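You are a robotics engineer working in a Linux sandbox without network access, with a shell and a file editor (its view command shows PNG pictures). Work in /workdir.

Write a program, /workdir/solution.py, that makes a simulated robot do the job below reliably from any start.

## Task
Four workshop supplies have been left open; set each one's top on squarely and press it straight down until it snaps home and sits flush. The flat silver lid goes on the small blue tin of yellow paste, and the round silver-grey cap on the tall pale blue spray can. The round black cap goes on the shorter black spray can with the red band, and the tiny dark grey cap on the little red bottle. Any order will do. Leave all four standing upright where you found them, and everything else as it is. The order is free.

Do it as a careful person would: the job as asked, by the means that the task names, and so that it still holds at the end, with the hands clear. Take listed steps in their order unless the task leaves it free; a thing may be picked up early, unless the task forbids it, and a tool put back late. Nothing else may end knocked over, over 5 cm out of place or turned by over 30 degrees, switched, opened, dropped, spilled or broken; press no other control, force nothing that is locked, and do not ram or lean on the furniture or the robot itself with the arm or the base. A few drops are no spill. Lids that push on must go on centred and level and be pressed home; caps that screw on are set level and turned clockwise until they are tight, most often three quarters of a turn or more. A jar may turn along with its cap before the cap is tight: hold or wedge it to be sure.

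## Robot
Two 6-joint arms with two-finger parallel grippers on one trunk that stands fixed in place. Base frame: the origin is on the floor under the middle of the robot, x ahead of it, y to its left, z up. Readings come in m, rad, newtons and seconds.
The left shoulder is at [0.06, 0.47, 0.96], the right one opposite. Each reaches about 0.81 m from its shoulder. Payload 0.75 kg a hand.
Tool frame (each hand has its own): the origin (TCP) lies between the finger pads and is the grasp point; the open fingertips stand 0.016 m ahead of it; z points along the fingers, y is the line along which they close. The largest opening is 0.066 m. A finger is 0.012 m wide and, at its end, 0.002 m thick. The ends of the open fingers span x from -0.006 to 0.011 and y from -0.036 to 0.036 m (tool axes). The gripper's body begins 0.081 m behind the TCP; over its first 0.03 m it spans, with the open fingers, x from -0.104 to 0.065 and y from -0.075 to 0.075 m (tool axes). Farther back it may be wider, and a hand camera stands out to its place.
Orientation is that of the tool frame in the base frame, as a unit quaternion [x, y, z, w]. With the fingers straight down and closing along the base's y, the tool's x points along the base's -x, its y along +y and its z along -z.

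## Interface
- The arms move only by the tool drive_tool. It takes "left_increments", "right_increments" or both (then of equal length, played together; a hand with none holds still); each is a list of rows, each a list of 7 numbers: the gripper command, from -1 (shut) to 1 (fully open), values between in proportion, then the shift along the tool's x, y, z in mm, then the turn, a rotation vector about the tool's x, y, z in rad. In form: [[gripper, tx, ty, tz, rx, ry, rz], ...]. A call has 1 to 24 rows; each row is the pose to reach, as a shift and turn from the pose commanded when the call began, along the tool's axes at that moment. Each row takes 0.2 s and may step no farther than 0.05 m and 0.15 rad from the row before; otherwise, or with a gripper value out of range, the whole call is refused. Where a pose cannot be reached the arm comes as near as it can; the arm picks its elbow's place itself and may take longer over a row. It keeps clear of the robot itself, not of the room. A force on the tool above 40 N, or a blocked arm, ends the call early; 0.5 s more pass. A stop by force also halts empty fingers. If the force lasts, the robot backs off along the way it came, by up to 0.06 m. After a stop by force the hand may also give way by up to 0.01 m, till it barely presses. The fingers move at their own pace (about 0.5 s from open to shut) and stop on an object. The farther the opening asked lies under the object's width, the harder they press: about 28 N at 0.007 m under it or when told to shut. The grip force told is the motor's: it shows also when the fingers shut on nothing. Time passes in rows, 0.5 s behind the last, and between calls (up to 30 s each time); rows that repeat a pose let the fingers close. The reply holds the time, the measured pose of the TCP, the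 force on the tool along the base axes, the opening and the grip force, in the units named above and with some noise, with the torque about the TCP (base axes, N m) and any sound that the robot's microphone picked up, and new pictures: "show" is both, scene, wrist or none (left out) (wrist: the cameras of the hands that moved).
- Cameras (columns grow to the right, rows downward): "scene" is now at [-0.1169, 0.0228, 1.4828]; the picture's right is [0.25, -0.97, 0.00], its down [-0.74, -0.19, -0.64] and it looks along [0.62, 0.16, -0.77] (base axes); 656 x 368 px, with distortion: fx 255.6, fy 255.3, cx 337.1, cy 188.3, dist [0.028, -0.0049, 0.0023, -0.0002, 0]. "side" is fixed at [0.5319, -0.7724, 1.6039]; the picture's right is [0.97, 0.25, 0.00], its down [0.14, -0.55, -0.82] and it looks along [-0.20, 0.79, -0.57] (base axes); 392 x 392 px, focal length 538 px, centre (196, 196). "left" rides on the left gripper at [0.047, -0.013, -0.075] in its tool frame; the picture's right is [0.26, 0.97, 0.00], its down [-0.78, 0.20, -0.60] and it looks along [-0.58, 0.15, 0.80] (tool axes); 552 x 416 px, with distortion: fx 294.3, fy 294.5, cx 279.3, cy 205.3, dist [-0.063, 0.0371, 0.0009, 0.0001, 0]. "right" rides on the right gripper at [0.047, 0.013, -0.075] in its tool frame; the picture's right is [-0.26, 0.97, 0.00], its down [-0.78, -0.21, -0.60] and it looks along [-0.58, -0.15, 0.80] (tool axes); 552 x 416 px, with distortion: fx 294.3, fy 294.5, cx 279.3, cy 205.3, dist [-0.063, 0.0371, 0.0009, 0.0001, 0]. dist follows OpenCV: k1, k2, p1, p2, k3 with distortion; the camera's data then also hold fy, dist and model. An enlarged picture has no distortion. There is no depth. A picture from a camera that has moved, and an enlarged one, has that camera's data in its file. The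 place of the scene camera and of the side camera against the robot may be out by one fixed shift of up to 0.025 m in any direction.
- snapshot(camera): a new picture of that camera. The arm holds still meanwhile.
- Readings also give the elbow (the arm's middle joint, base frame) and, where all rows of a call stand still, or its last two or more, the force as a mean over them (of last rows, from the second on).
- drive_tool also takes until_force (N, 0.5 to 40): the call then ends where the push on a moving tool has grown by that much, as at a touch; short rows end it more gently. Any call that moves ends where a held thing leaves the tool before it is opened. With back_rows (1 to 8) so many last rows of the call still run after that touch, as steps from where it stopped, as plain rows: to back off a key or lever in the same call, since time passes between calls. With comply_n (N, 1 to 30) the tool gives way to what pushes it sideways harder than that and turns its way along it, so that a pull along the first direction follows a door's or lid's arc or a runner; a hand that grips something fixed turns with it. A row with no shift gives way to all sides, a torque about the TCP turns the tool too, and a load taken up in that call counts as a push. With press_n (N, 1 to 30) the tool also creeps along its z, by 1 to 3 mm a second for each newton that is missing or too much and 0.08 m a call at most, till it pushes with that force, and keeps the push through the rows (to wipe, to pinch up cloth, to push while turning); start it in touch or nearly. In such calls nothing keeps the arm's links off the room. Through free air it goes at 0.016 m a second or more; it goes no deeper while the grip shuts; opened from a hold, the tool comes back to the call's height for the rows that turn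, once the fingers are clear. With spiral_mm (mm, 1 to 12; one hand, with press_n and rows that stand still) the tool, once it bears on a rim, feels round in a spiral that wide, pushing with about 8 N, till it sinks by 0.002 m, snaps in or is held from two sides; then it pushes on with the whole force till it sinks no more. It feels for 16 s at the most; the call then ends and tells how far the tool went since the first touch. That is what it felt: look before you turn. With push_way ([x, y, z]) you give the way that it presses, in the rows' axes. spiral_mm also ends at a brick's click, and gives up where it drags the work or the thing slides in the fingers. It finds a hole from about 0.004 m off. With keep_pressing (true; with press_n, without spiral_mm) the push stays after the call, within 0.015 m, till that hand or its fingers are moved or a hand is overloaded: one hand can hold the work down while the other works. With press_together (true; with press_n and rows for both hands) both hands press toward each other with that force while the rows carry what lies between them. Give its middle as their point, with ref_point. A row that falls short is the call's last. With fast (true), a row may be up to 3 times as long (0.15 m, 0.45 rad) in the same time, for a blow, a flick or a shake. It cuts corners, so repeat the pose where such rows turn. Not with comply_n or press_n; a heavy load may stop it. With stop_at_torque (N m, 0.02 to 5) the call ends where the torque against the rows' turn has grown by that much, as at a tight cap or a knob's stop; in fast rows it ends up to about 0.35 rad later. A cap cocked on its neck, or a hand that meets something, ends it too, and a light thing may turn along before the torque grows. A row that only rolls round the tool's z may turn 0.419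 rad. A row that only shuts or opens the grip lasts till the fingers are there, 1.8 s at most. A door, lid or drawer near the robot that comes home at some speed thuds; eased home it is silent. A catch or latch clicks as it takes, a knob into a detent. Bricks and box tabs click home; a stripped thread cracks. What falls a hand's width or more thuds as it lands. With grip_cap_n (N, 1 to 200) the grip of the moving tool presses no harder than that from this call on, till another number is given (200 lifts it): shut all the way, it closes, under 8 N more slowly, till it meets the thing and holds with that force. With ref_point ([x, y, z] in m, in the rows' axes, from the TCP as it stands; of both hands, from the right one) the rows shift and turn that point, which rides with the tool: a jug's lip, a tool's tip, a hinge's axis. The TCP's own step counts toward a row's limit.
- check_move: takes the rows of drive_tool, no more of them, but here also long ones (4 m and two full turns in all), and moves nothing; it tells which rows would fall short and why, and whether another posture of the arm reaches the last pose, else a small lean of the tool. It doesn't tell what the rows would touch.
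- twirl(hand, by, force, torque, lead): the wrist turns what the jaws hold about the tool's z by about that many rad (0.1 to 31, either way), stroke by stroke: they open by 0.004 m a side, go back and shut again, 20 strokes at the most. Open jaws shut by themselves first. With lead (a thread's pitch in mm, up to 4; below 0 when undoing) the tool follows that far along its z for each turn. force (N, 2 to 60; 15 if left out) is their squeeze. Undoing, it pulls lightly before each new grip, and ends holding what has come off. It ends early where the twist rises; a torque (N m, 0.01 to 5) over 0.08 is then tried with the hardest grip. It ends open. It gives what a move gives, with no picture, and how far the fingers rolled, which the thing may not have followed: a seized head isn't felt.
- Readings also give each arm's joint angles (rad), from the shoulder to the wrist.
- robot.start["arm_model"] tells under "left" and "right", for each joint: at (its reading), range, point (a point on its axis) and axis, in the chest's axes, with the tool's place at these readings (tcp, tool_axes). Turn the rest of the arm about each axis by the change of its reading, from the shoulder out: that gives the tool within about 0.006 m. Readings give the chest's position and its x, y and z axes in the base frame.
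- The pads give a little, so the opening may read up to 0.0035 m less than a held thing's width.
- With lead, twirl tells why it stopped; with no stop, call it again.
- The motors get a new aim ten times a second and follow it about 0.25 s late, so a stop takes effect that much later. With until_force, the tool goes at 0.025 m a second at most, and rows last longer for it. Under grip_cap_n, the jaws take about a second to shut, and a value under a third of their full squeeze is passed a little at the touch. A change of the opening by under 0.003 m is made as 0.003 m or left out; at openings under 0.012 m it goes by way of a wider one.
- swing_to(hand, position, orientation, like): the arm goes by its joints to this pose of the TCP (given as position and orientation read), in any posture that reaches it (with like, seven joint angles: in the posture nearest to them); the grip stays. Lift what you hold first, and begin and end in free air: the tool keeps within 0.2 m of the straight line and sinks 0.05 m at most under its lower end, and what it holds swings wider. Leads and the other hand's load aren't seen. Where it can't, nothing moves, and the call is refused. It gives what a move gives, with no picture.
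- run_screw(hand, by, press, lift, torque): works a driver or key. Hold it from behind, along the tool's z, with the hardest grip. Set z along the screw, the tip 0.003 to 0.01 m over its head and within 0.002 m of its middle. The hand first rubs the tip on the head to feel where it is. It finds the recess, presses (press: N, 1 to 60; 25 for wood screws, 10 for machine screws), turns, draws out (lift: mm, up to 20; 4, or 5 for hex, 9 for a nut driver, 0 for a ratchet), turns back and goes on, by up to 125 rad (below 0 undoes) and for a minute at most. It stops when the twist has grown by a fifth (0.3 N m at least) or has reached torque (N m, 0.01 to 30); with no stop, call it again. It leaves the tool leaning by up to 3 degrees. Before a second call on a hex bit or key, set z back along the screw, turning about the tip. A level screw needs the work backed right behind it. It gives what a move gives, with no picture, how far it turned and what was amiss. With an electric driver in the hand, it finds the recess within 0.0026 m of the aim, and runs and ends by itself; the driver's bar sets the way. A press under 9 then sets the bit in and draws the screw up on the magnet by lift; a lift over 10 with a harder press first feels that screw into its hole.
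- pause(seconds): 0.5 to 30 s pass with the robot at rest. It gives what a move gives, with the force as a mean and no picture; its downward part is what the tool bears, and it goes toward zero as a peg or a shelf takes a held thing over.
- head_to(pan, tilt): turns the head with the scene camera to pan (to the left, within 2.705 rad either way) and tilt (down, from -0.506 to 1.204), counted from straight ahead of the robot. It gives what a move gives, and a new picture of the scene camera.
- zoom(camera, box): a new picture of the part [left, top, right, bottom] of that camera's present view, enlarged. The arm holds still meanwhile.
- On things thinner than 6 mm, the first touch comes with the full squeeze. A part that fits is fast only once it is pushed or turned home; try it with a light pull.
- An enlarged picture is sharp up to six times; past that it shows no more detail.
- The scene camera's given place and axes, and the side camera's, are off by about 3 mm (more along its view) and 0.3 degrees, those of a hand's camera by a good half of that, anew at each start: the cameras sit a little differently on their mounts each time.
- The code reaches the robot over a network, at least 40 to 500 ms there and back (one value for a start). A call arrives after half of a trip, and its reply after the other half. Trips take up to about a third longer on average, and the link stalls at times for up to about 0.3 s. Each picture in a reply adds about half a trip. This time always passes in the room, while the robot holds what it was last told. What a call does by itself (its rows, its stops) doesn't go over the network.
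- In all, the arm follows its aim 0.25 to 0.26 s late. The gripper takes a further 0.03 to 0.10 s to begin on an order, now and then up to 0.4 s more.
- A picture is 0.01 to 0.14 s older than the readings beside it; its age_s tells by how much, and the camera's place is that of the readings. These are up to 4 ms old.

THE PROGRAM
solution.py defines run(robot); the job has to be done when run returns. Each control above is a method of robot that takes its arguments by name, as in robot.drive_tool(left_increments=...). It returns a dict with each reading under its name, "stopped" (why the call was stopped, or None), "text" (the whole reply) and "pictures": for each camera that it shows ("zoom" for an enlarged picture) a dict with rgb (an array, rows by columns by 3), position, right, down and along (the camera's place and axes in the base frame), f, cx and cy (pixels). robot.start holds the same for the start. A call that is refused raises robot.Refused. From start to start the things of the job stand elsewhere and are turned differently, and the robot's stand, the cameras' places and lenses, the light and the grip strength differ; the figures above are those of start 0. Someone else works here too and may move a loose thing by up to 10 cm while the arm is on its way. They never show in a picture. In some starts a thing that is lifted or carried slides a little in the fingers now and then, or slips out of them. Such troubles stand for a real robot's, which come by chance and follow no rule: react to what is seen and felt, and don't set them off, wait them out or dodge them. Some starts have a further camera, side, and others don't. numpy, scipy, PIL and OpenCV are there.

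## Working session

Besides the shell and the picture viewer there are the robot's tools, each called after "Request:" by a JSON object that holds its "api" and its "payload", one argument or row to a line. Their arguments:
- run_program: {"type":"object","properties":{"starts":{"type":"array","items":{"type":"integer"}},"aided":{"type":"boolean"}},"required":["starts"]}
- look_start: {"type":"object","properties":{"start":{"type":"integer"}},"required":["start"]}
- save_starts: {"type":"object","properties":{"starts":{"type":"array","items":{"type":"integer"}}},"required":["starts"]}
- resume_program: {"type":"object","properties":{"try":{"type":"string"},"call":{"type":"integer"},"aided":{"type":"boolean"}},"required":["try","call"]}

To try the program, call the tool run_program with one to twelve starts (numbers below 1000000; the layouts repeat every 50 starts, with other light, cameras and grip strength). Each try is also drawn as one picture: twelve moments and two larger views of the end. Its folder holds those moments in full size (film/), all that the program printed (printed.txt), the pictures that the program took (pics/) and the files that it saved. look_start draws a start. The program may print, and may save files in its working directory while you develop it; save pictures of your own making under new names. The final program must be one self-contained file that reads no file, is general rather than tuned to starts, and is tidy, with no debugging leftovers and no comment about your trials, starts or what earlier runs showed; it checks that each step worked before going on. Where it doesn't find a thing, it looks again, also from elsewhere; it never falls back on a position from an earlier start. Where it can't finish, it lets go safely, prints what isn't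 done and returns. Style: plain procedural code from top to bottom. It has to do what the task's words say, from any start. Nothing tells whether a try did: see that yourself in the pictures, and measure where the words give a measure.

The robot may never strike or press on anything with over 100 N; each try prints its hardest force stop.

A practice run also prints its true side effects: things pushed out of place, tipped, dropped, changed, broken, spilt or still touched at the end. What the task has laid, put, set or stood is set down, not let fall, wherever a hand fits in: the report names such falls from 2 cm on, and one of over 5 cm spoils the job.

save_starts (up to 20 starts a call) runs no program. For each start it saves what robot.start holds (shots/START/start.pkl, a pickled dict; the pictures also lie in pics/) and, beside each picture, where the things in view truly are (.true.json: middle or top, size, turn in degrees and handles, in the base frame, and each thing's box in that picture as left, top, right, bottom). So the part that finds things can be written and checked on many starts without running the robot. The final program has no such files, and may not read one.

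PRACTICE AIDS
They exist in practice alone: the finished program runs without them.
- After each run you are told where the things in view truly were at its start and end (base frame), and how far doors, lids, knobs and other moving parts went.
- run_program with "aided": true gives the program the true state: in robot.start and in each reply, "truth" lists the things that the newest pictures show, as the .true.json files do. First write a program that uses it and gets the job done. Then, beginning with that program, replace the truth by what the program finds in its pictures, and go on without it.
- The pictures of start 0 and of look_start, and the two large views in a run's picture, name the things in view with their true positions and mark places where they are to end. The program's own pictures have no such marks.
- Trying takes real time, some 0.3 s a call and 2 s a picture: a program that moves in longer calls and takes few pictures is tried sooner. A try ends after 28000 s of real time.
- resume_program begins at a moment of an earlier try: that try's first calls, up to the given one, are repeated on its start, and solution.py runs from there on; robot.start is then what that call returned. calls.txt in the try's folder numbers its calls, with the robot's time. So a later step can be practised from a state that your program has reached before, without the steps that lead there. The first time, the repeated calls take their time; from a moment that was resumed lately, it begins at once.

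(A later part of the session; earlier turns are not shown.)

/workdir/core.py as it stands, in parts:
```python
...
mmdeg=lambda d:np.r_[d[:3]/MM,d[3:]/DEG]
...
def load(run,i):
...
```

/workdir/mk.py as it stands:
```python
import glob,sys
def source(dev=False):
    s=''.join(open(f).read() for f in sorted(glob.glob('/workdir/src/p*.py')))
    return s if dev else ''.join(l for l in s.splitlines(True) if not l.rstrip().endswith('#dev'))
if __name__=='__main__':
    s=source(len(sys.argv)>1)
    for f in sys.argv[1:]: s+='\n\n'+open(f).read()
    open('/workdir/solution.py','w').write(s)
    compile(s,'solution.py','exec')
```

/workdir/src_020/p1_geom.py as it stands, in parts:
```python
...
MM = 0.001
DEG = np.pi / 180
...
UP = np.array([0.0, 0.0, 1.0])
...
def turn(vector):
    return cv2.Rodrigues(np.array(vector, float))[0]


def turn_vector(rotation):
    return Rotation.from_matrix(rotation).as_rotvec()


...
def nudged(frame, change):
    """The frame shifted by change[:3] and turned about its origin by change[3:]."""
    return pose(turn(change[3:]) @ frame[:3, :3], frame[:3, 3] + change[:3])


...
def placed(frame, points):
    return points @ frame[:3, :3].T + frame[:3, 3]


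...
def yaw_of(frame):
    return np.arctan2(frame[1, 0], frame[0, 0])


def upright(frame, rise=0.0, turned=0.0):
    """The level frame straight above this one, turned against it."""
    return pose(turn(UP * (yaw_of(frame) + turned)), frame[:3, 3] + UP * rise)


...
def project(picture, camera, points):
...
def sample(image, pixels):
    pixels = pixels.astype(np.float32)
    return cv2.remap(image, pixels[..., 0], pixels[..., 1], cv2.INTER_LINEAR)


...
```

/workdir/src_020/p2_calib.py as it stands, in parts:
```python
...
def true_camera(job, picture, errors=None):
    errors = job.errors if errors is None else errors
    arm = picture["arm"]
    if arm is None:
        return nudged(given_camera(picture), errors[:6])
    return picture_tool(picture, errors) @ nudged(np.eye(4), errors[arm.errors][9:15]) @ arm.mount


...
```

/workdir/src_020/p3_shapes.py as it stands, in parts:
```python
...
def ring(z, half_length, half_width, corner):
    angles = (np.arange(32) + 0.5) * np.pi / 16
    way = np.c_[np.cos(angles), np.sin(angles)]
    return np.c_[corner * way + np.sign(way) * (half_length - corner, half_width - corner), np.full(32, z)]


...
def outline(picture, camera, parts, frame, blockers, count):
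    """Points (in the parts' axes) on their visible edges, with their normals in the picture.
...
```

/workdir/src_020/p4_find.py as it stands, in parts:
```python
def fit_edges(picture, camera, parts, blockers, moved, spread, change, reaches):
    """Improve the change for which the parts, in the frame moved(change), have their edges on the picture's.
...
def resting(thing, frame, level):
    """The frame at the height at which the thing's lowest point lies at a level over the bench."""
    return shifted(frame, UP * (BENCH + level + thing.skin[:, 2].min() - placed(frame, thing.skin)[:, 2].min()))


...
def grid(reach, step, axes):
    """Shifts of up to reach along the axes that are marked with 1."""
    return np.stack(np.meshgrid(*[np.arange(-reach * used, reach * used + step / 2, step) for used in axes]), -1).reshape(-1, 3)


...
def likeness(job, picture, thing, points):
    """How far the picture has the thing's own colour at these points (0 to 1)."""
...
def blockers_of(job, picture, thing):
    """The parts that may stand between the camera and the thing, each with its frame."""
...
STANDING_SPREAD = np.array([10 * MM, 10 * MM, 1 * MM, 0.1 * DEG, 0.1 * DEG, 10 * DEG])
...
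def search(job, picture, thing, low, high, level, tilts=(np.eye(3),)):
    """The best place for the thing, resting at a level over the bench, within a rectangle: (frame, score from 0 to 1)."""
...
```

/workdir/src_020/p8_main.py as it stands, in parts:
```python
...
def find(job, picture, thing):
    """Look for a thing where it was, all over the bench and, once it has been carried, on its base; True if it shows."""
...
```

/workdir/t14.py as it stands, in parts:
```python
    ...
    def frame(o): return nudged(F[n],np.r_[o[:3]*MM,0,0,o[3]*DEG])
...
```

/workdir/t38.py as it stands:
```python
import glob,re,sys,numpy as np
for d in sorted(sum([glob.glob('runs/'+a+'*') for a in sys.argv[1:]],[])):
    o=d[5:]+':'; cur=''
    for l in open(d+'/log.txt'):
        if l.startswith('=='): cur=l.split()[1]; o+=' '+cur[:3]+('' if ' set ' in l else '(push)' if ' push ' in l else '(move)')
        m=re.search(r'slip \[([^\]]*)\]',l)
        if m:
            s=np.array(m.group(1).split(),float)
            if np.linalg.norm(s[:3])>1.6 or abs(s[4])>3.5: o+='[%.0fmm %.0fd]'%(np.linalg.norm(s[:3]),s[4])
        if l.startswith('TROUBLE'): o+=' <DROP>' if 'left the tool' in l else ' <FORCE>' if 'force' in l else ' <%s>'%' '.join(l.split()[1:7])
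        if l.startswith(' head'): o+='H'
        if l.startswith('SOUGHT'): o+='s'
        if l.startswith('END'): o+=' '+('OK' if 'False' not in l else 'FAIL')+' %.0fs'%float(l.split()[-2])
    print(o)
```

Request:
{"api": "run_program", "payload": {
  "starts": [9,65,5,4,54,72],
  "aided": true
}}

```text
start 9: the program ran to its end; ended at 621 s after 448 calls; force stops 3, the hardest at 40 N; side effects: none; picture: runs/021_start9/film.png
truly, at the start (base frame, m): flux tin middle [0.578, -0.098, 0.908], turned 58.0 degrees; zinc spray can middle [0.508, -0.218, 0.988], turned -132.0 degrees; glue activator can middle [0.478, 0.059, 0.972], turned -5.0 degrees; threadlock bottle middle [0.436, 0.134, 0.925], turned -66.0 degrees; zinc spray can button middle [0.508, -0.218, 1.086], slid to -0.0 (shut 0.0, open 0.003); zinc spray can cap middle [0.4, -0.071, 0.919], turned -90.0 degrees; glue activator can button middle [0.478, 0.059, 1.053], slid to -0.0 (shut 0.0, open 0.003); flux tin lid middle [0.4, -0.191, 0.902], turned -90.0 degrees; glue activator can cap middle [0.4, 0.049, 0.919], turned -90.0 degrees; threadlock cap middle [0.4, 0.159, 0.907], turned -90.0 degrees; guide rail middle [0.63, 0.5, 0.907], turned -90.0 degrees
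truly, at the end (base frame, m): flux tin middle [0.579, -0.098, 0.908], turned 60.0 degrees; zinc spray can middle [0.508, -0.218, 0.988], turned -132.0 degrees; glue activator can middle [0.478, 0.058, 0.972], turned -4.0 degrees; threadlock bottle middle [0.435, 0.134, 0.925], turned -67.0 degrees; zinc spray can cap middle [0.508, -0.218, 1.091], turned -111.0 degrees; zinc spray can button middle [0.508, -0.218, 1.086], slid to -0.0 (shut 0.0, open 0.003); threadlock cap middle [0.435, 0.134, 0.947], turned -97.0 degrees
truly, parts that move: zinc spray can button slides from 0 (shut) to 3 (open) mm: -0 at the start, -0 to -0 on the way, -0 at the end; glue activator can button slides from 0 (shut) to 3 (open) mm: -0 at the start, -0 to -0 on the way, -0 at the end; desk fan vanes turns from 0 (shut) to 180 (open) degrees: 0 at the start, 0 to 0 on the way, 0 at the end; desk fan speed dial turns from 0 (shut) to 120 (open) degrees: 0 at the start, 0 to 0 on the way, 0 at the end; kitchen scale tare button slides from 0 (shut) to 2 (open) mm: -0 at the start, -0 to -0 on the way, -0 at the end; top side bench drawer slides from 0 (shut) to 420 (open) mm: -0 at the start, -0 to -0 on the way, -0 at the end
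Trouble: the right arm was stopped: stopped in row 15 (right hand): the held thing left the tool; the commanded pose is now the measured one
Trouble: the right arm was stopped: stopped in row 3 (right hand): the force on the tool passed its limit at 40 N (the readings are from after the stop); the commanded pose is now the measured one
Trouble: the right arm was stopped: stopped in row 4 (right hand): the force on the tool passed its limit at 40 N (the readings are from after the stop); the commanded pose is now the measured one
Trouble: the right arm was stopped: stopped in row 4 (right hand): the force on the tool passed its limit at 40 N (the readings are from after the stop); the commanded pose is now the measured one
The lid is fast on the tin.
The tiny cap is fast on the bottle.
The black cap is fast on the black can.
The silver cap is fast on the blue can.

start 65: the program ran to its end; ended at 1468 s after 697 calls; force stops 0; side effects: none; picture: runs/021_start65/film.png
truly, at the start (base frame, m): flux tin middle [0.372, -0.147, 0.908], turned 82.0 degrees; zinc spray can middle [0.561, 0.005, 0.988], turned -104.0 degrees; glue activator can middle [0.472, 0.263, 0.972], turned -99.0 degrees; threadlock bottle middle [0.615, 0.319, 0.925], turned 135.0 degrees; glue activator can button middle [0.472, 0.263, 1.053], slid to -0.0 (shut 0.0, open 0.003); glue activator can cap middle [0.4, 0.164, 0.919], turned -90.0 degrees; threadlock cap middle [0.4, 0.274, 0.907], turned -90.0 degrees; zinc spray can cap middle [0.4, 0.044, 0.919], turned -90.0 degrees; zinc spray can button middle [0.561, 0.005, 1.086], slid to -0.0 (shut 0.0, open 0.003); flux tin lid middle [0.4, -0.076, 0.902], turned -90.0 degrees; aluminium block middle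 [0.66, -0.39, 0.915], turned -90.0 degrees
truly, at the end (base frame, m): flux tin middle [0.372, -0.147, 0.908], turned 82.0 degrees; zinc spray can middle [0.561, 0.005, 0.988], turned -104.0 degrees; glue activator can middle [0.474, 0.263, 0.972], turned -99.0 degrees; threadlock bottle middle [0.615, 0.318, 0.925], turned 135.0 degrees; glue activator can cap middle [0.474, 0.263, 1.058], turned -76.0 degrees; glue activator can button middle [0.474, 0.263, 1.053], slid to -0.0 (shut 0.0, open 0.003); threadlock cap middle [0.615, 0.318, 0.947], turned -37.0 degrees
truly, parts that move: glue activator can button slides from 0 (shut) to 3 (open) mm: -0 at the start, -0 to -0 on the way, -0 at the end; zinc spray can button slides from 0 (shut) to 3 (open) mm: -0 at the start, -0 to -0 on the way, -0 at the end; desk fan vanes turns from 0 (shut) to 180 (open) degrees: 0 at the start, 0 to 0 on the way, 0 at the end; desk fan speed dial turns from 0 (shut) to 120 (open) degrees: 0 at the start, 0 to 0 on the way, 0 at the end; kitchen scale tare button slides from 0 (shut) to 2 (open) mm: -0 at the start, -0 to -0 on the way, -0 at the end; top side bench drawer slides from 0 (shut) to 420 (open) mm: -0 at the start, -0 to -0 on the way, -0 at the end; middle side bench drawer slides from 0 (shut) to 420 (open) mm: 0 at the start, 0 to 0 on the way, 0 at the end; spray bottle trigger turns from 0 (shut) to 20 (open) degrees: -0 at the start, -0 to -0 on the way, -0 at the end
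Trouble: the right arm was stopped: stopped in row 4 (right hand): the held thing left the tool; the commanded pose is now the measured one
Trouble: the lid is not where it was
Trouble: the lid is not where it was
Trouble: the lid is not where it was
Trouble: the lid is not where it was
Trouble: the lid is not where it was
Trouble: the lid is not where it was
Trouble: the lid is not where it was
Trouble: the lid is not where it was
Trouble: the lid is not where it was
Trouble: the lid is not where it was
Trouble: the lid is not where it was
The lid is NOT fast on the tin.
The tiny cap is fast on the bottle.
The black cap is fast on the black can.
The silver cap is fast on the blue can.

start 5: the program ran to its end; ended at 610 s after 457 calls; force stops 0; side effects: none; picture: runs/021_start5/film.png
truly, at the start (base frame, m): flux tin middle [0.481, -0.118, 0.908], turned -48.0 degrees; zinc spray can middle [0.468, -0.015, 0.988], turned -107.0 degrees; glue activator can middle [0.511, 0.131, 0.972], turned 31.0 degrees; threadlock bottle middle [0.5, 0.294, 0.925], turned -15.0 degrees; glue activator can button middle [0.511, 0.131, 1.053], slid to -0.0 (shut 0.0, open 0.003); glue activator can cap middle [0.4, 0.235, 0.919], turned -90.0 degrees; zinc spray can cap middle [0.4, 0.115, 0.919], turned -90.0 degrees; zinc spray can button middle [0.468, -0.015, 1.086], slid to -0.0 (shut 0.0, open 0.003); threadlock cap middle [0.4, 0.345, 0.907], turned -90.0 degrees; flux tin lid middle [0.4, -0.005, 0.902], turned -90.0 degrees; aluminium block middle [0.66, -0.39, 0.915], turned -90.0 degrees
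truly, at the end (base frame, m): flux tin middle [0.481, -0.117, 0.908], turned -48.0 degrees; zinc spray can middle [0.468, -0.015, 0.988], turned -107.0 degrees; glue activator can middle [0.512, 0.13, 0.972], turned 31.0 degrees; threadlock bottle middle [0.5, 0.294, 0.925], turned -15.0 degrees; threadlock cap middle [0.5, 0.294, 0.947], turned -94.0 degrees; glue activator can cap middle [0.512, 0.13, 1.058], turned 158.0 degrees; glue activator can button middle [0.512, 0.13, 1.053], slid to -0.0 (shut 0.0, open 0.003)
truly, parts that move: glue activator can button slides from 0 (shut) to 3 (open) mm: -0 at the start, -0 to -0 on the way, -0 at the end; zinc spray can button slides from 0 (shut) to 3 (open) mm: -0 at the start, -0 to -0 on the way, -0 at the end; desk fan vanes turns from 0 (shut) to 180 (open) degrees: 0 at the start, 0 to 0 on the way, 0 at the end; desk fan speed dial turns from 0 (shut) to 120 (open) degrees: 0 at the start, 0 to 0 on the way, 0 at the end; kitchen scale tare button slides from 0 (shut) to 2 (open) mm: -0 at the start, -0 to -0 on the way, -0 at the end; top side bench drawer slides from 0 (shut) to 420 (open) mm: -0 at the start, -0 to -0 on the way, -0 at the end; middle side bench drawer slides from 0 (shut) to 420 (open) mm: 0 at the start, 0 to 0 on the way, 0 at the end
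The lid is fast on the tin.
The tiny cap is fast on the bottle.
The black cap is fast on the black can.
The silver cap is fast on the blue can.

start 4: the program ran to its end; ended at 661 s after 461 calls; force stops 0; side effects: none; picture: runs/021_start4/film.png
truly, at the start (base frame, m): flux tin middle [0.571, -0.213, 0.908], turned 13.0 degrees; zinc spray can middle [0.602, -0.08, 0.988], turned 111.0 degrees; glue activator can middle [0.538, 0.015, 0.972], turned -152.0 degrees; threadlock bottle middle [0.468, 0.269, 0.925], turned 62.0 degrees; threadlock cap middle [0.45, 0.189, 0.907], turned -90.0 degrees; glue activator can button middle [0.538, 0.015, 1.053], slid to -0.0 (shut 0.0, open 0.003); glue activator can cap middle [0.45, 0.079, 0.919], turned -90.0 degrees; zinc spray can cap middle [0.45, -0.041, 0.919], turned -90.0 degrees; zinc spray can button middle [0.602, -0.08, 1.086], slid to -0.0 (shut 0.0, open 0.003); flux tin lid middle [0.45, -0.161, 0.902], turned -90.0 degrees
truly, at the end (base frame, m): flux tin middle [0.571, -0.215, 0.908], turned 13.0 degrees; zinc spray can middle [0.602, -0.08, 0.988], turned 110.0 degrees; glue activator can middle [0.539, 0.014, 0.972], turned -152.0 degrees; threadlock bottle middle [0.468, 0.269, 0.925], turned 62.0 degrees; threadlock cap middle [0.468, 0.269, 0.947], turned -68.0 degrees
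truly, parts that move: glue activator can button slides from 0 (shut) to 3 (open) mm: -0 at the start, -0 to -0 on the way, -0 at the end; zinc spray can button slides from 0 (shut) to 3 (open) mm: -0 at the start, -0 to -0 on the way, -0 at the end; desk fan vanes turns from 0 (shut) to 180 (open) degrees: 0 at the start, 0 to 0 on the way, 0 at the end; kitchen scale tare button slides from 0 (shut) to 2 (open) mm: -0 at the start, -0 to -0 on the way, -0 at the end; top side bench drawer slides from 0 (shut) to 420 (open) mm: -0 at the start, -0 to -0 on the way, -0 at the end; middle side bench drawer slides from 0 (shut) to 420 (open) mm: 0 at the start, 0 to 0 on the way, 0 at the end
The lid is fast on the tin.
The tiny cap is fast on the bottle.
The black cap is fast on the black can.
The silver cap is fast on the blue can.

start 54: the program ran to its end; ended at 625 s after 469 calls; force stops 0; side effects: none; picture: runs/021_start54/film.png
truly, at the start (base frame, m): flux tin middle [0.571, -0.213, 0.908], turned 13.0 degrees; zinc spray can middle [0.602, -0.08, 0.988], turned 111.0 degrees; glue activator can middle [0.538, 0.015, 0.972], turned -152.0 degrees; threadlock bottle middle [0.468, 0.269, 0.925], turned 62.0 degrees; glue activator can cap middle [0.45, 0.079, 0.919], turned -90.0 degrees; glue activator can button middle [0.538, 0.015, 1.053], slid to -0.0 (shut 0.0, open 0.003); zinc spray can cap middle [0.45, -0.041, 0.919], turned -90.0 degrees; threadlock cap middle [0.45, 0.189, 0.907], turned -90.0 degrees; flux tin lid middle [0.45, -0.161, 0.902], turned -90.0 degrees; zinc spray can button middle [0.602, -0.08, 1.086], slid to -0.0 (shut 0.0, open 0.003)
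truly, at the end (base frame, m): flux tin middle [0.57, -0.214, 0.908], turned 13.0 degrees; zinc spray can middle [0.602, -0.08, 0.988], turned 110.0 degrees; glue activator can middle [0.539, 0.015, 0.972], turned -152.0 degrees; threadlock bottle middle [0.468, 0.269, 0.925], turned 60.0 degrees; threadlock cap middle [0.468, 0.269, 0.947], turned -69.0 degrees
truly, parts that move: glue activator can button slides from 0 (shut) to 3 (open) mm: -0 at the start, -0 to -0 on the way, -0 at the end; zinc spray can button slides from 0 (shut) to 3 (open) mm: -0 at the start, -0 to -0 on the way, -0 at the end; desk fan vanes turns from 0 (shut) to 180 (open) degrees: 0 at the start, 0 to 0 on the way, 0 at the end; kitchen scale tare button slides from 0 (shut) to 2 (open) mm: -0 at the start, -0 to -0 on the way, -0 at the end; top side bench drawer slides from 0 (shut) to 420 (open) mm: -0 at the start, -0 to -0 on the way, -0 at the end; middle side bench drawer slides from 0 (shut) to 420 (open) mm: 0 at the start, 0 to 0 on the way, 0 at the end
The lid is fast on the tin.
The tiny cap is fast on the bottle.
The black cap is fast on the black can.
The silver cap is fast on the blue can.

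start 72: the program ran to its end; ended at 602 s after 431 calls; force stops 0; side effects: none; picture: runs/021_start72/film.png
truly, at the start (base frame, m): flux tin middle [0.593, -0.211, 0.908], turned -72.0 degrees; zinc spray can middle [0.605, -0.029, 0.988], turned -174.0 degrees; glue activator can middle [0.576, 0.134, 0.972], turned 46.0 degrees; threadlock bottle middle [0.498, 0.346, 0.925], turned -173.0 degrees; glue activator can cap middle [0.45, 0.096, 0.919], turned -90.0 degrees; threadlock cap middle [0.45, 0.206, 0.907], turned -90.0 degrees; glue activator can button middle [0.576, 0.134, 1.053], slid to -0.0 (shut 0.0, open 0.003); zinc spray can cap middle [0.45, -0.024, 0.919], turned -90.0 degrees; zinc spray can button middle [0.605, -0.029, 1.086], slid to -0.0 (shut 0.0, open 0.003); flux tin lid middle [0.45, -0.144, 0.902], turned -90.0 degrees
truly, at the end (base frame, m): flux tin middle [0.594, -0.211, 0.908], turned -70.0 degrees; zinc spray can middle [0.605, -0.029, 0.988], turned -174.0 degrees; glue activator can middle [0.575, 0.134, 0.972], turned 45.0 degrees; threadlock bottle middle [0.499, 0.346, 0.925], turned -173.0 degrees; threadlock cap middle [0.499, 0.346, 0.947], turned -77.0 degrees
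truly, parts that move: glue activator can button slides from 0 (shut) to 3 (open) mm: -0 at the start, -0 to -0 on the way, -0 at the end; zinc spray can button slides from 0 (shut) to 3 (open) mm: -0 at the start, -0 to -0 on the way, -0 at the end; desk fan vanes turns from 0 (shut) to 180 (open) degrees: 0 at the start, 0 to 0 on the way, 0 at the end; desk fan speed dial turns from 0 (shut) to 120 (open) degrees: 0 at the start, 0 to 0 on the way, 0 at the end; kitchen scale tare button slides from 0 (shut) to 2 (open) mm: -0 at the start, -0 to -0 on the way, -0 at the end; top side bench drawer slides from 0 (shut) to 420 (open) mm: -0 at the start, -0 to -0 on the way, -0 at the end; middle side bench drawer slides from 0 (shut) to 420 (open) mm: 0 at the start, 0 to 0 on the way, 0 at the end; spray bottle trigger turns from 0 (shut) to 20 (open) degrees: -0 at the start, -0 to -0 on the way, -0 at the end
The lid is fast on the tin.
The tiny cap is fast on the bottle.
The black cap is fast on the black can.
The silver cap is fast on the blue can.
```

```bash
cd /workdir && python t38.py 021 && cut -c1-260 runs/021_start9/log.txt | head -70
```

```text
021_start4: lid tin blaH sil[2mm 0d]H[2mm 2d] OK 659s
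021_start5: lid(move) lid tin bla sil[3mm -0d]H OK 610s
021_start54: lid tin blaH sil[2mm 0d]H OK 624s
021_start65:s lid <DROP>s lid <the lid is not where it>s lid <the lid is not where it>s lid <the lid is not where it>s lid <the lid is not where it>s lid <the lid is not where it>s lid <the lid is not where it>s lid <the lid is not where it>s lid <the lid is not where it>s lid <the lid is not where it>s lid <the lid is not where it>s lid <the lid is not where it>s tin bla silH FAIL 1463s
021_start72: lid lid(push) tin bla silH OK 601s
021_start9: lid <DROP> lid <FORCE> <FORCE> tin <FORCE> bla sil OK 620s
  calibrated 5
  calibrated 5
FOUND 1 bluan:0.62 | blaan:0.58 | tinin:0.98 | botle:0.75 | silap:0.79 | blaap:0.76 | lidid:0.97 | tinap:0.85 |
== lid set r  0 p 24 r  0 h -90 c 5.5 t 68
 route 0.85 n8 legs2
 look 2 1 0.94 [ 0.9  0.1  0.3 -0.   0.  -0.2] [ 398.7 -194.1  900.5] lid:[ 400 -191  902] t0 y-90.0
 look 3 1 0.93 [ 0.1 -0.  -0.   0.  -0.   0.1] [ 398.8 -194.   900.5] lid:[ 400 -191  902] t0 y-90.0
 look 4 1 0.93 [ 0.1  0.4 -0.   0.  -0.  -0.1] [ 398.9 -193.6  900.5] lid:[ 400 -191  902] t0 y-90.0
 off [-2.2 -1.4  0.5  0.5 -0.4  1. ] F [ 8.6  8.1 -2.6]
 held 5 1 0.93 0.93 slip [-0.9 -0.  -0.9  0.1  0.2 -0.2] base REL [-180.6  -91.4    1.7    0.1   -0.1   31.9] sw [0. 0.] gap 40.8 lid:[ 398 -191  903] t0 y-90.0 tin:[578 -98 908] t0 y58.0
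 held 6 1 0.93 0.93 slip [ 0.3  0.1 -0.1 -0.4  0.2 -0.1] base REL [-180.4  -90.9   19.2    0.    -0.1   31.9] sw [ 0. -0.] gap 40.8 lid:[ 398 -191  921] t1 y-90.0 tin:[578 -98 908] t0 y58.0
 setting c5.8 h58 r0
   EVENT 126.70 None stopped in row 15 (right hand): the held thing left the tool; the commanded pose is now the measured one
TROUBLE the right arm was stopped: stopped in row 15 (right hand): the held thing left the tool; the commanded pose is now the measured one 126.70 [0.0659, 0.0]
FOUND 7 lidid:0.94 :0.00 ^:0.00 | bluan:0.63 :0.63 | blaan:0.58 :0.58 | tinin:0.98 :0.98 | botle:0.75 :0.75 | silap:0.78 :0.78 | blaap:0.76 :0.76 | tinap:0.84 :0.84 |
== lid set r  0 p 24 r  0 h -19 c 6.5 t 140
 route 0.87 n14 legs3
 look 8 1 0.95 [ 0.  -0.4 -0.4 -0.  -0.1  0. ] [ 451.2 -136.   900.1] lid:[ 452 -132  902] t0 y-19.0
 look 9 1 0.93 [-0.   0.3  0.2 -0.  -0.  -0. ] [ 451.1 -135.6  900.3] lid:[ 452 -132  902] t0 y-19.0
 look 10 1 0.93 [ 0.1 -0.1  0.1 -0.  -0.   0.1] [ 451.2 -135.7  900.4] lid:[ 452 -132  902] t0 y-19.0
 off [-0.3  0.6 -0.2 -0.4 -0.2 -0.3] F [-1.8 -3.9  3.6]
 held 11 1 0.94 0.94 slip [ 0.4  0.  -0.3  0.   0.2  0. ] base REL [-126.3  -32.4    0.4    0.2   -0.1  -76.9] sw [0. 0.] gap 40.8 lid:[ 452 -131  902] t0 y-19.0 tin:[578 -98 908] t0 y58.0
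 held 12 1 0.94 0.94 slip [ 0.1  0.  -0.2 -0.   0.1  0. ] base REL [-127.7  -32.9   23.4    0.4   -0.2  -77.2] sw [0. 0.] gap 40.8 lid:[ 451 -132  925] t0 y-19.0 tin:[578 -98 908] t0 y58.0
 setting c4.7 h58 r0
 route 1.86 n41 legs3
 held 13 1 0.92 0.92 slip [ 0.1  0.   0.1 -0.   0.1  0. ] base 0.99 [-0.  -0.1  0.1 -0.   0.  -0.1] REL [ 1.1  0.2 39.9 -0.1 -0.   0.3] sw [-0. -0.] gap 40.8 lid:[579 -98 942] t0 y58.0 tin:[578 -98 908] t0 y58.0
 held 14 1 0.92 0.92 slip [-0.  0. -0.  0. -0.  0.] base 0.97 [-0.  -0.1 -0.1  0.  -0.  -0.1] REL [-0.4  0.  32.2 -0.8  0.  -0.1] sw [-0.  0.] gap 40.8 lid:[578 -98 934] t1 y58.0 tin:[578 -98 908] t0 y58.0
 held 15 1 0.93 0.93 slip [ 0. -0. -0.  0.  0.  0.] base 0.00 [ 0.   0.  -0.1  0.  -0.  -0. ] REL [-0.   0.1 23.5  0.8 -0.1  0.4] sw [0. 0.] gap 40.8 lid:[578 -98 926] t1 y58.0 tin:[578 -98 908] t0 y58.0
   step [-0.   0.1 23.5  0.8 -0.1  0.4] F [1.3 1.4 2.6] lead [ 1.8  3.4  2.6 -6.4 -0.3  4. ] gap 40.8
   step [ 0.2  0.1 23.   0.8 -0.1  0.3] F [8.3 5.7 5.8] lead [ 1.9  5.1  2.  -6.3  1.2  2.5] gap 40.8
   step [-0.9 -0.5 22.5  1.1  0.2  0.4] F [-18.1 -10.5  -3. ] lead [ 1.3  6.7  3.4 -4.1 -5.9  1.5] gap 40.8
   step [ 0.6  0.4 22.5  0.7 -0.2  0.3] F [-14.3  -8.8  -0.5] lead [ 1.7  9.   2.1 -5.8 -6.2  1.6] gap 40.8
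   step [ 0.8  0.3 18.6  0.8 -0.1  0.3] F [18.3 11.6 11.1] lead [ 2.2  5.6 10.  -6.9  1.1  4.1] gap 40.8
   step [ 0.2 -0.5 21.1  0.6 -0.2  0. ] F [32.4 20.2  3.6] lead [  1.7 -48.3  33.7  -0.1 -22.    0.4] gap 40.8
   step [-0.2 -0.2 19.3  0.2 -0.9 -0.4] F [31.9 18.9  2.8] lead [  2.3 -36.5   8.6  -3.   -0.1   1.8] gap 40.8
   step [-1.3 -0.6 19.2  0.3 -0.6 -0.1] F [ 2.1  1.  -5.7] lead [  1.6 -36.   14.3  -1.5 -12.6  -5.8] gap 40.8
   step [ 0.4 -0.2 19.7 -0.1 -0.8 -0. ] F [21.7 14.   1.7] lead [  2.3 -35.8  20.2  -1.9 -18.   -3. ] gap 40.8
   step [ 0.8  0.  19.4 -0.1 -1.  -0.1] F [30.2 18.9  4.7] lead [  2.9 -35.9  23.8  -1.  -18.5  -3.1] gap 40.8
   step [ 0.3 -0.2 19.4 -0.4 -1.1 -0.1] F [29.2 19.1  5.5] lead [  2.8 -28.4  13.    0.7  -7.1   0. ] gap 40.8
   step [-0.1  0.  19.5 -0.4 -1.5 -0.3] F [28.4 18.2  5.6] lead [  3.9 -22.    4.8  -3.3  -0.3   1.4] gap 40.8
   step [-0.   0.1 18.7  0.5 -0.7  0.2] F [-24.7 -16.9   1. ] lead [ 3.5 27.  -3.2 -6.5  4.1  0. ] gap 40.8
   step [ 0.1  0.3 18.7  0.5 -0.7  0.2] F [-14.9 -10.8   4.5] lead [ 3.3 28.2 -1.1 -6.3  3.2 -0.4] gap 40.8
   step [ 0.4  0.6 18.7  0.4 -0.8  0.1] F [-5.1 -5.   7.9] lead [ 3.1 30.9 -2.3 -5.9  6.4 -2.1] gap 40.8
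   step [ 0.5  0.5 18.6  0.4 -0.6  0.3] F [-13.  -10.3   6.1] lead [ 2.9 30.1  3.3 -4.2  4.5 -0.8] gap 40.8
   step [ 0.2  0.4 18.6  0.6 -0.5  0.3] F [-21.5 -13.8   2.2] lead [ 2.9 28.9  9.9 -3.9  0.1 -1.3] gap 40.8
   step [ 0.3  0.5 18.5  0.6 -0.5  0.3] F [-23.4 -15.3   5.3] lead [ 2.8 30.4 11.1 -3.8 -0.3 -1.4] gap 40.8
   step [ 0.2  0.9 18.3  0.6 -0.6  0.4] F [ 1.1 -0.4 13. ] lead [ 2.7 33.9  7.3 -6.1  6.5 -0.3] gap 40.8
   step [ 0.2  0.9 18.2  0.6 -0.6  0.4] F [-7.7 -5.7 10.5] lead [ 2.7 35.6  7.  -9.1 10.  -0.2] gap 40.8
   step [-0.   0.7 18.2  0.6 -0.6  0.5] F [-10.3  -6.3   8.7] lead [  3.1  36.8   8.6 -12.9  10.1   2.7] gap 40.8
   EVENT 245.00 snap None
   step [ 0.1  0.3 17.3  0.8 -0.4  0.5] F [-20.4 -13.    6.6] lead [  3.3  34.4  14.9 -13.1   4.4   1.5] gap 40.8
 end 16 True lid:[579 -98 920] t0 y59.0 tin:[579 -98 908] t0 y60.0
   EVENT 254.40 None stopped in row 3 (right hand): the force on the tool passed its limit at 40 N (the readings are from after the stop); the commanded pose is now the measured one
TROUBLE the right arm was stopped: stopped in row 3 (right hand): the force on the tool passed its limit at 40 N (the readings are from after the stop); the commanded pose is now the measured one 254.40 [0.0659, 0.0556]
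FOUND 17 lidid:0.68 ^:0.86 ^:0.86 | bluan:0.54 :0.54 | blaan:0.58 :0.58 | botle:0.75 :0.75 | silap:0.71 :0.71 | blaap:0.76 :0.76 | tinap:0.85 :0.85 |
   EVENT 275.00 None stopped in row 4 (right hand): the force on the tool passed its limit at 40 N (the readings are from after the stop); the commanded pose is now the measured one
TROUBLE the right arm was stopped: stopped in row 4 (right hand): the force on the tool passed its limit at 40 N (the readings are from after the stop); the commanded pose is now the measured one 275.00 [0.0659, 0.0556]
== tiny cap set l  0 p 18 r  0 h -40 c 0.0 t 277
 route 0.68 n12 legs2
 look 18 1 0.87 [ 0.1 -0.   0.2 -0.  -0.   0. ] [400.4 155.5 900.3] tiny cap:[400 159 907] t0 y-90.0
 look 19 1 0.82 [ 0.1 -0.1 -0.2 -0.   0.   0. ] [400.5 155.4 900.1] tiny cap:[400 159 907] t0 y-90.0
 look 20 1 0.66 [-0.2  0.1 -0.1  0.   0.   0. ] [400.4 155.5 900. ] tiny cap:[400 159 907] t0 y-90.0
 off [ 1.1 -1.1 -0.6 -0.4  0.  -0.3] F [ 2.3 -3.5  5.3]
 held 21 1 0.90 0.90 slip [ 0.6  0.1 -0.4 -0.8  0.2  0.3] base REL [-35.8  26.7   0.3  -0.3  -0.8   0. ] sw [ 0. -0.] gap 15.4 tiny cap:[400 160 907] t1 y-91.0 bottle:[436 134 925] t0 y-66.0
 held 22 1 0.89 0.89 slip [-0.   0.   0.1 -0.   0.   0. ] base REL [-36.4  26.1  22.3  -0.2  -0.8   0. ] sw [-0.  0.] gap 15.4 tiny cap:[400 160 929] t1 y-91.0 bottle:[436 134 925] t0 y-66.0
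 setting c0.0 h320 r0
 route 0.52 n83 legs2
 held 23 1 0.84 0.84 slip [-0.  -0.   0.   0.  -0.1 -0. ] base 0.83 [-0.4 -0.1 -0.1 -0.1 -0.  -5.4] REL [ 1.2  1.2 71.9 -0.3  0.2  0. ] sw [-0.  0.] gap 15.4 tiny cap:[437 135 979] t0 y-91.0 bottle:[436 134 925] t0 y-66.0
 held 24 1 0.81 0.81 slip [ 0.1 -0.  -0.2 -0.   0.1  0. ] base 0.80 [ 0.3  0.  -0.   0.  -0.  -0.8] REL [-0.1  0.4 64.2 -0.  -0.3  0. ] sw [0. 0.] gap 15.4 tiny cap:[436 134 971] t0 y-97.0 bottle:[436 134 925] t0 y-66.0
 held 25 1 0.81 0.81 slip [-0.1  0.   0.1  0.  -0.1 -0. ] base 0.66 [ 0.4 -0.   0.   0.1  0.   3.8] REL [-0.1 -0.  53.5  0.5  0.1  0. ] sw [-0.  0.] gap 15.4 tiny cap:[436 134 960] t1 y-97.0 bottle:[436 134 925] t0 y-66.0
```

```bash
cd /workdir && cut -c1-260 runs/021_start65/log.txt | grep -v '   step' | head -50
```

```text
  calibrated 5
  calibrated 5
FOUND 1 bluan:0.61 | blaan:0.55 | tinin:0.98 | botle:0.37 !| silap:0.79 | blaap:0.81 | lidid:0.95 | tinap:0.87 |
SOUGHT 2 botle:0.85 |
== lid set r  0 p  9 r  0 h  90 c 0.0 t 111
 route 0.81 n14 legs2
 look 3 1 0.95 [-0.2  0.1  0.4 -0.  -0.   0.1] [399.5 -79.8 900.1] lid:[400 -76 902] t0 y-90.0
 look 4 1 0.94 [-0.1  0.2 -0.  -0.   0.  -0. ] [399.5 -79.6 900.1] lid:[400 -76 902] t0 y-90.0
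 look 5 1 0.95 [-0.1 -0.2  0.1  0.  -0.   0. ] [399.5 -79.7 900.2] lid:[400 -76 902] t0 y-90.0
 off [ 0.4  0.3 -0.1 -0.7  0.1  0.2] F [-9.3 -9.7 -0.4]
 held 6 1 0.95 0.95 slip [ 0.3 -0.  -0.4  0.1  0.2  0.1] base REL [28.8 70.4  0.4 -0.2  0.3  8. ] sw [0. 0.] gap 40.9 lid:[401 -76 903] t0 y-90.0 tin:[ 372 -147  908] t0 y82.0
 held 7 1 0.96 0.96 slip [ 0.2  0.  -0.3  0.   0.2  0. ] base REL [28.  70.3 22.4 -0.   0.4  8.1] sw [0. 0.] gap 40.9 lid:[400 -76 924] t0 y-90.0 tin:[ 372 -147  908] t0 y82.0
 setting c0.0 h262 r0
   EVENT 181.30 None stopped in row 4 (right hand): the held thing left the tool; the commanded pose is now the measured one
TROUBLE the right arm was stopped: stopped in row 4 (right hand): the held thing left the tool; the commanded pose is now the measured one 181.30 [0.066, 0.0]
FOUND 8 lidid:0.58 :0.00 ^:0.12 /:0.80 | bluan:0.62 :0.62 | blaan:0.56 :0.56 | tinin:0.98 :0.98 | botle:0.37 :0.11 !| silap:0.79 :0.79 | blaap:0.81 :0.81 | tinap:0.87 :0.87 |
SOUGHT 9 botle:0.87 :0.87 |
== lid set r  0 p 18 r  0 h  89 c 0.1 t 235
 route 1.07 n19 legs3
 look 10 0 0.10 [-0.7 -0.2 -0.4 -0.  -1.3  0.4] [325.9 -15.6 908.7] lid:[ 415 -119  912] t28 y124.0
TROUBLE the lid is not where it was 245.60 [0.066, 0.0561]
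FOUND 11 lidid:0.58 :0.14 ^:0.13 /:0.81 | bluan:0.62 :0.62 | blaan:0.56 :0.56 | tinin:0.98 :0.98 | botle:0.37 :0.11 !| silap:0.79 :0.79 | blaap:0.81 :0.81 | tinap:0.88 :0.88 |
SOUGHT 12 botle:0.86 :0.86 |
== lid set r  0 p 12 r  0 h  90 c 0.2 t 303
 route 1.11 n4 legs2
 look 13 1 0.12 [-1.3  0.3  0.3 -2.1 -3.   2.5] [325.8 -17.8 908.5] lid:[ 415 -119  912] t28 y124.0
TROUBLE the lid is not where it was 316.90 [0.066, 0.0561]
FOUND 14 lidid:0.57 :0.14 ^:0.12 /:0.81 | bluan:0.61 :0.61 | blaan:0.56 :0.56 | tinin:0.98 :0.98 | botle:0.37 :0.10 !| silap:0.79 :0.79 | blaap:0.81 :0.81 | tinap:0.88 :0.88 |
SOUGHT 15 botle:0.88 :0.88 |
== lid set r  0 p 33 r  0 h  89 c 0.4 t 372
 route 1.11 n20 legs3
 look 16 1 0.18 [ 2.  -3.2  2.  -2.5  1.2  0.3] [325.9 -16.8 908.6] lid:[ 415 -119  912] t28 y124.0
TROUBLE the lid is not where it was 382.70 [0.066, 0.0561]
FOUND 17 lidid:0.58 :0.14 ^:0.13 /:0.81 | bluan:0.61 :0.61 | blaan:0.56 :0.57 | tinin:0.98 :0.98 | botle:0.37 :0.11 !| silap:0.79 :0.79 | blaap:0.81 :0.81 | tinap:0.88 :0.88 |
SOUGHT 18 botle:0.87 :0.87 |
== lid set r  0 p 21 r  0 h  89 c 0.3 t 434
 route 1.07 n25 legs3
 look 19 0 0.11 [-0.2  0.8  1.   2.3  1.4 -0.4] [325.9 -16.1 908.8] lid:[ 415 -119  912] t28 y124.0
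TROUBLE the lid is not where it was 444.70 [0.066, 0.0561]
FOUND 20 lidid:0.57 :0.14 ^:0.14 /:0.82 | bluan:0.61 :0.61 | blaan:0.56 :0.56 | tinin:0.98 :0.98 | botle:0.37 :0.11 !| silap:0.79 :0.79 | blaap:0.81 :0.81 | tinap:0.88 :0.88 |
SOUGHT 21 botle:0.86 :0.86 |
== lid set r  0 p 24 r  0 h  90 c 0.3 t 495
 route 1.07 n25 legs3
 look 22 0 0.09 [-0.4 -0.3 -0.   0.7  0.  -0.9] [325.8 -18.5 908.6] lid:[ 415 -119  912] t28 y124.0
TROUBLE the lid is not where it was 506.20 [0.066, 0.0561]
FOUND 23 lidid:0.57 :0.14 ^:0.13 /:0.81 | bluan:0.61 :0.61 | blaan:0.57 :0.57 | tinin:0.98 :0.98 | botle:0.37 :0.11 !| silap:0.80 :0.80 | blaap:0.81 :0.81 | tinap:0.87 :0.87 |
SOUGHT 24 botle:0.86 :0.86 |
== lid set r  0 p 15 r  0 h  89 c 1.1 t 561
 route 1.05 n14 legs2
 look 25 1 0.10 [ 0.4 -0.5 -0.2  0.2 -0.3  0.1] [325.9 -17.2 908.6] lid:[ 415 -119  912] t28 y124.0
```

```bash
cd /workdir && cat core.py && cat t39.py && python - <<'E'
import cv2,pickle,numpy as np
d=pickle.load(open('runs/021_start65/d008.pkl','rb'))
print(d['truth'].get('lid'),d['truth'].get('tin'))
im=cv2.imread('runs/021_start65/d008.jpg'); print(im.shape); cv2.imwrite('v/a.png',im)
E
```

```text
import mk,pickle,json,time,glob,sys
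log=lambda *a:None
mmdeg=lambda d:np.r_[d[:3]/MM,d[3:]/DEG]
exec(compile(mk.source(),'core_src','exec'))
np.set_printoptions(precision=2,suppress=True,linewidth=170)
def offline(start):
    st=pickle.load(open(f'/workdir/shots/{start}/start.pkl','rb'))
    job=SimpleNamespace(arms={h:describe_arm(st,h) for h in HANDS},errors=np.zeros(48),spread=np.diag(np.array(SCENE_SPREAD+ARM_SPREAD*2)**2))
    job.snapped=False; job.found=[]
    for a in job.arms.values(): a.calibrated_at=np.zeros(6)
    return job
def fix(p,**kw): return dict(p,cx=p['cx']-.5,cy=p['cy']-.5,**kw)
def load(run,i):
    d=sorted(glob.glob('/workdir/runs/'+run+'*'))[0]; r=pickle.load(open(d+'/d%03d.pkl'%i,'rb'))
    job=offline(int(d.split('start')[1])%50); job.errors=r['errors']; job.things=describe_things()
    for n,t in job.things.items():
        t.frame=r['frames'][n]; t.in_hand=r['in_hand'][n]; t.swell=r.get('swell',{}).get(n,np.zeros(2)); t.level=r.get('level',{}).get(n,0.)
    p=dict(r['picture']); p['arm']=job.arms[p['arm']] if p['arm'] else None
    if 'mounts' in r:
        for h,m in r['mounts'].items(): job.arms[h].mount=m
    if p['arm'] and 'read' not in p: p['read']=given_camera(p)@inv(p['arm'].mount)
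    return job,p,r
import mk
from core import *
exec(compile(mk.source(True),'core_src','exec'))
ims=[]
for run,i in (('018_start9',15),('018_start9',23),('018_start65',8),('018_start65',12),('018_start5',14),('018_start5',20)):
    job,p,r=load(run,i); job.found=[]; lid=job.things['lid']; lid.carried=True; job.random=np.random.default_rng(0); t=time.time()
    ok=find(job,p,lid); f=lid.frame
    for a in job.arms.values(): a.ready=True
    print(run,i,ok,job.found,f[:3,3]/MM,'tilt',turn_vector(inv(upright(f))[:3,:3]@f[:3,:3])/DEG,'yaw %.0f'%(yaw_of(f)/DEG),'%.1fs'%(time.time()-t),plan_step(job,lid).text)
    cam=true_camera(job,p); im=p['rgb'][:,:,::-1].copy(); pts,n=outline(p,cam,lid.parts+lid.prints[:1],f,[],200)
    for u,v in project(p,cam,placed(f,pts)): cv2.circle(im,(int(u*16),int(v*16)),12,(0,255,0),-1,cv2.LINE_AA,4)
    u,v=project(p,cam,f[:3,3]).astype(int); ims.append(cv2.copyMakeBorder(im,200,200,200,200,0)[v+100:v+300,u+80:u+320])
cv2.imwrite('v/a.png',np.hstack(ims))
None {'name': 'flux tin', 'centre': [0.372, -0.147, 0.908], 'size': [0.064, 0.04, 0.017], 'yaw': 82.0, 'tilt': 0, 'foot_top_z': [0.9, 0.917]}
(442, 1529, 3)
```

View /workdir/v/a.png

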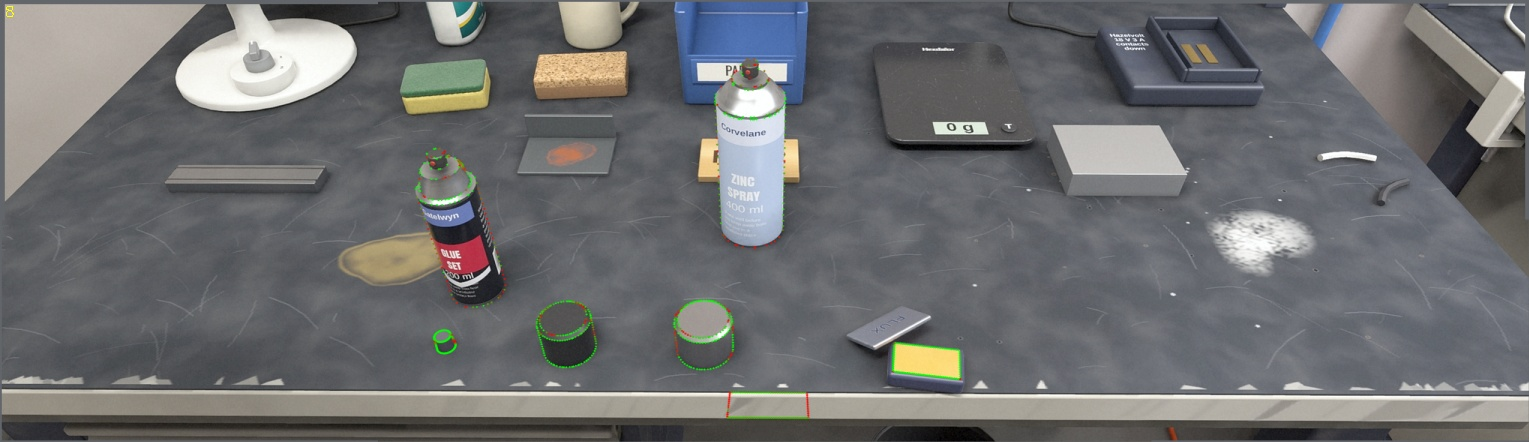

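```bash
cd /workdir && cat > t40.py <<'E'
import mk
from core import *
exec(compile(mk.source(True),'core_src','exec'))
for run,i,c in (('021_start65',8,(415,-119,912)),('018_start9',15,None),('018_start65',8,None),('021_start65',1,(400,-79,905))):
    job,p,r=load(run,i); lid=job.things['lid']
    if c is None:
        lid.carried=True; job.found=[]; find(job,p,lid); c=lid.frame[:3,3]/MM
    c=np.array(c)*MM
    likeness(job,p,lid,c[None])
    px=project(p,true_camera(job,p),c+grid(8*MM,8*MM,(1,1,0)))
    print(run,i,c,sample(p['tints'],px[None])[0].mean(0),sample(p['tints'],px[None])[0].min(0))
E
OMP_NUM_THREADS=1 python t40.py; grep -n "lid:" runs/021_start65/log.txt | cut -c1-200 | sed -n 6,8p; head -c 1500 runs/021_start65/calls.txt; grep -n "left the tool" runs/021_start65/calls.txt | cut -c1-200
```

```text
021_start65 8 [ 0.42 -0.12  0.91] [0.35 0.34 0.39] [0.17 0.16 0.18]
018_start9 15 [ 0.54 -0.06  0.91] [0.71 0.69 0.69] [0.59 0.58 0.62]
018_start65 8 [ 0.4  -0.09  0.91] [0.64 0.62 0.65] [0.47 0.47 0.55]
021_start65 1 [ 0.4  -0.08  0.91] [0.71 0.69 0.69] [0.54 0.54 0.6 ]
20: look 10 0 0.10 [-0.7 -0.2 -0.4 -0.  -1.3  0.4] [325.9 -15.6 908.7] lid:[ 415 -119  912] t28 y124.0
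26: look 13 1 0.12 [-1.3  0.3  0.3 -2.1 -3.   2.5] [325.8 -17.8 908.5] lid:[ 415 -119  912] t28 y124.0
32: look 16 1 0.18 [ 2.  -3.2  2.  -2.5  1.2  0.3] [325.9 -16.8 908.6] lid:[ 415 -119  912] t28 y124.0
1 3.9 s drive_tool
2 5.6 s drive_tool
3 7.0 s head_to
4 7.6 s zoom
5 8.3 s zoom
6 8.8 s zoom
7 9.3 s zoom
8 9.9 s zoom
9 10.5 s zoom
10 11.1 s zoom
11 11.7 s zoom
12 15.8 s drive_tool
13 16.9 s drive_tool
14 20.9 s drive_tool
15 21.9 s drive_tool
16 25.7 s drive_tool
17 26.7 s drive_tool
18 32.2 s drive_tool
19 33.3 s drive_tool
20 38.1 s drive_tool
21 39.2 s drive_tool
22 45.2 s drive_tool
23 48.5 s drive_tool
24 49.7 s drive_tool
25 53.6 s drive_tool
26 54.8 s drive_tool
27 58.6 s drive_tool
28 59.6 s drive_tool
29 65.1 s drive_tool
30 66.3 s drive_tool
31 71.1 s drive_tool
32 72.2 s drive_tool
33 78.3 s drive_tool
34 79.7 s head_to
35 80.3 s zoom
36 80.8 s zoom
37 81.5 s zoom
38 82.0 s zoom
39 82.6 s zoom
40 83.2 s zoom
41 83.8 s zoom
42 84.3 s zoom
43 101.3 s drive_tool
44 102.4 s drive_tool
45 103.3 s zoom
46 103.9 s zoom
47 104.5 s zoom
48 105.2 s zoom
49 110.8 s drive_tool
50 116.5 s drive_tool
51 121.0 s drive_tool
52 122.7 s drive_tool
53 123.9 s drive_tool
54 124.8 s zoom
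55 127.0 s drive_tool
56 128.3 s drive_tool
57 129.8 s drive_tool
58 131.0 s drive_tool
59 132.4 s drive_tool
60 133.6 s drive_tool
61 135.0 s drive_tool
62 136.4 s drive_tool
63 137.8 s drive_tool
64 139.0 s drive_tool
65 139.9 s zoom
66 142.1 s drive_tool
67 143.3 s drive_tool
68 144.7 s drive_tool
69 146.0 s drive_tool
70 147.3 s drive_tool
71 148.5 s drive_tool
72 149.8 s drive_tool
73 151.4 s drive_tool
74 152.8 s drive_tool
75 154.0 s drive_tool
76 154.8 s zoom
77 156.8 s drive_tool
78 158.1 
```

```bash
cd /workdir && cat ed.py && cat > t41.py <<'E'
import mk
from core import *
exec(compile(mk.source(True),'core_src','exec'))
import itertools
L2=[turn(a*DEG*way) for a in (17,33) for way in ring(0,1,1,1)[::4]@turn(UP*np.pi/32)]
ims=[]
for run,i in (('021_start65',8),('018_start9',15),('018_start65',8),('018_start65',12),('021_start65',1)):
    job,p,r=load(run,i); lid=job.things['lid']; tin=job.things['tin']; t=time.time()
    lid.tint=lambda r,g,b:(g+0.1,0.4-np.abs(r-b))
    f,s=search(job,p,lid,tin.frame[:2,3]-65*MM,tin.frame[:2,3]+65*MM,0.,L2)
    cam=true_camera(job,p); bl=blockers_of(job,p,lid); sp=np.r_[STANDING_SPREAD[:3],8*DEG,8*DEG,10*DEG]
    mv=lambda c:resting(lid,nudged(f,c),c[2])
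    print(run,i,'%.2f'%s,f[:3,3]/MM,'tilt',turn_vector(inv(upright(f))[:3,:3]@f[:3,:3])/DEG,'yaw %.0f'%(yaw_of(f)/DEG),'%.1fs'%(time.time()-t),
      [('%.2f'%a,mmdeg(b)) for a,b in [fit_edges(p,cam,lid.parts+[q],bl,mv,sp,0*sp,(3,2,1.5,1.5)) for q in lid.prints]])
    im=p['rgb'][:,:,::-1].copy(); pts,n=outline(p,cam,lid.parts+lid.prints[:1],f,[],200)
    for u,v in project(p,cam,placed(f,pts)): cv2.circle(im,(int(u*16),int(v*16)),12,(0,255,0),-1,cv2.LINE_AA,4)
    u,v=project(p,cam,f[:3,3]).astype(int); ims.append(cv2.copyMakeBorder(im,200,200,200,200,0)[v+100:v+300,u+80:u+320])
cv2.imwrite('v/a.png',np.hstack(ims))
E
OMP_NUM_THREADS=1 python t41.py
```

```text
def edit(f,*pairs):
    f='/workdir/src/'+f if '/' not in f and f[0]=='p' and f[1].isdigit() else f
    s=open(f).read()
    for a,b in pairs:
        if isinstance(a,tuple):
            i=s.index(a[0]); j=s.index(a[1],i) if a[1] else len(s); s=s[:i]+b+s[j:]
        else:
            assert a in s,(f,a); s=s.replace(a,b)
    open(f,'w').write(s)
021_start65 8 0.95 [ 412.01 -122.67  910.88] tilt [28.92  0.86 -0.22] yaw 123 15.7s [('0.78', array([ 0.07, -0.12,  0.01, -0.04, -0.04,  0.01])), ('0.73', array([ 0.05, -0.01,  0.  ,  0.05,  0.  ,  0.05]))]
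018_start9 15 0.96 [542.47 -63.8  908.96] tilt [-24.21  -0.31  -0.07] yaw 28 15.4s [('0.87', array([-0.11,  0.1 ,  0.01, -0.37, -0.32,  0.  ])), ('0.75', array([-0.17, -0.03,  0.01, -0.41, -0.19, -0.05]))]
018_start65 8 0.91 [401.53 -92.92 908.95] tilt [-0.42 15.11  0.06] yaw 52 16.4s [('0.69', array([ 0.17,  0.07,  0.04,  0.13, -0.08,  0.16])), ('0.78', array([ 0.42,  0.32,  0.03,  0.26, -0.22,  0.38]))]
018_start65 12 0.89 [400.94 -90.85 909.72] tilt [-1.44 15.91  0.2 ] yaw 51 19.2s [('0.71', array([-0.  , -0.04,  0.02, -0.07, -0.01, -0.04])), ('0.74', array([ 0.01,  0.01,  0.02, -0.05, -0.04, -0.04]))]
021_start65 1 0.77 [ 313.11 -199.85  921.19] tilt [25.08 21.99 -4.96] yaw 72 15.9s [('0.55', array([ 0.08, -0.07,  0.  ,  0.3 , -0.  ,  0.23])), ('0.55', array([ 0.08, -0.04,  0.  ,  0.29, -0.  ,  0.21]))]
```

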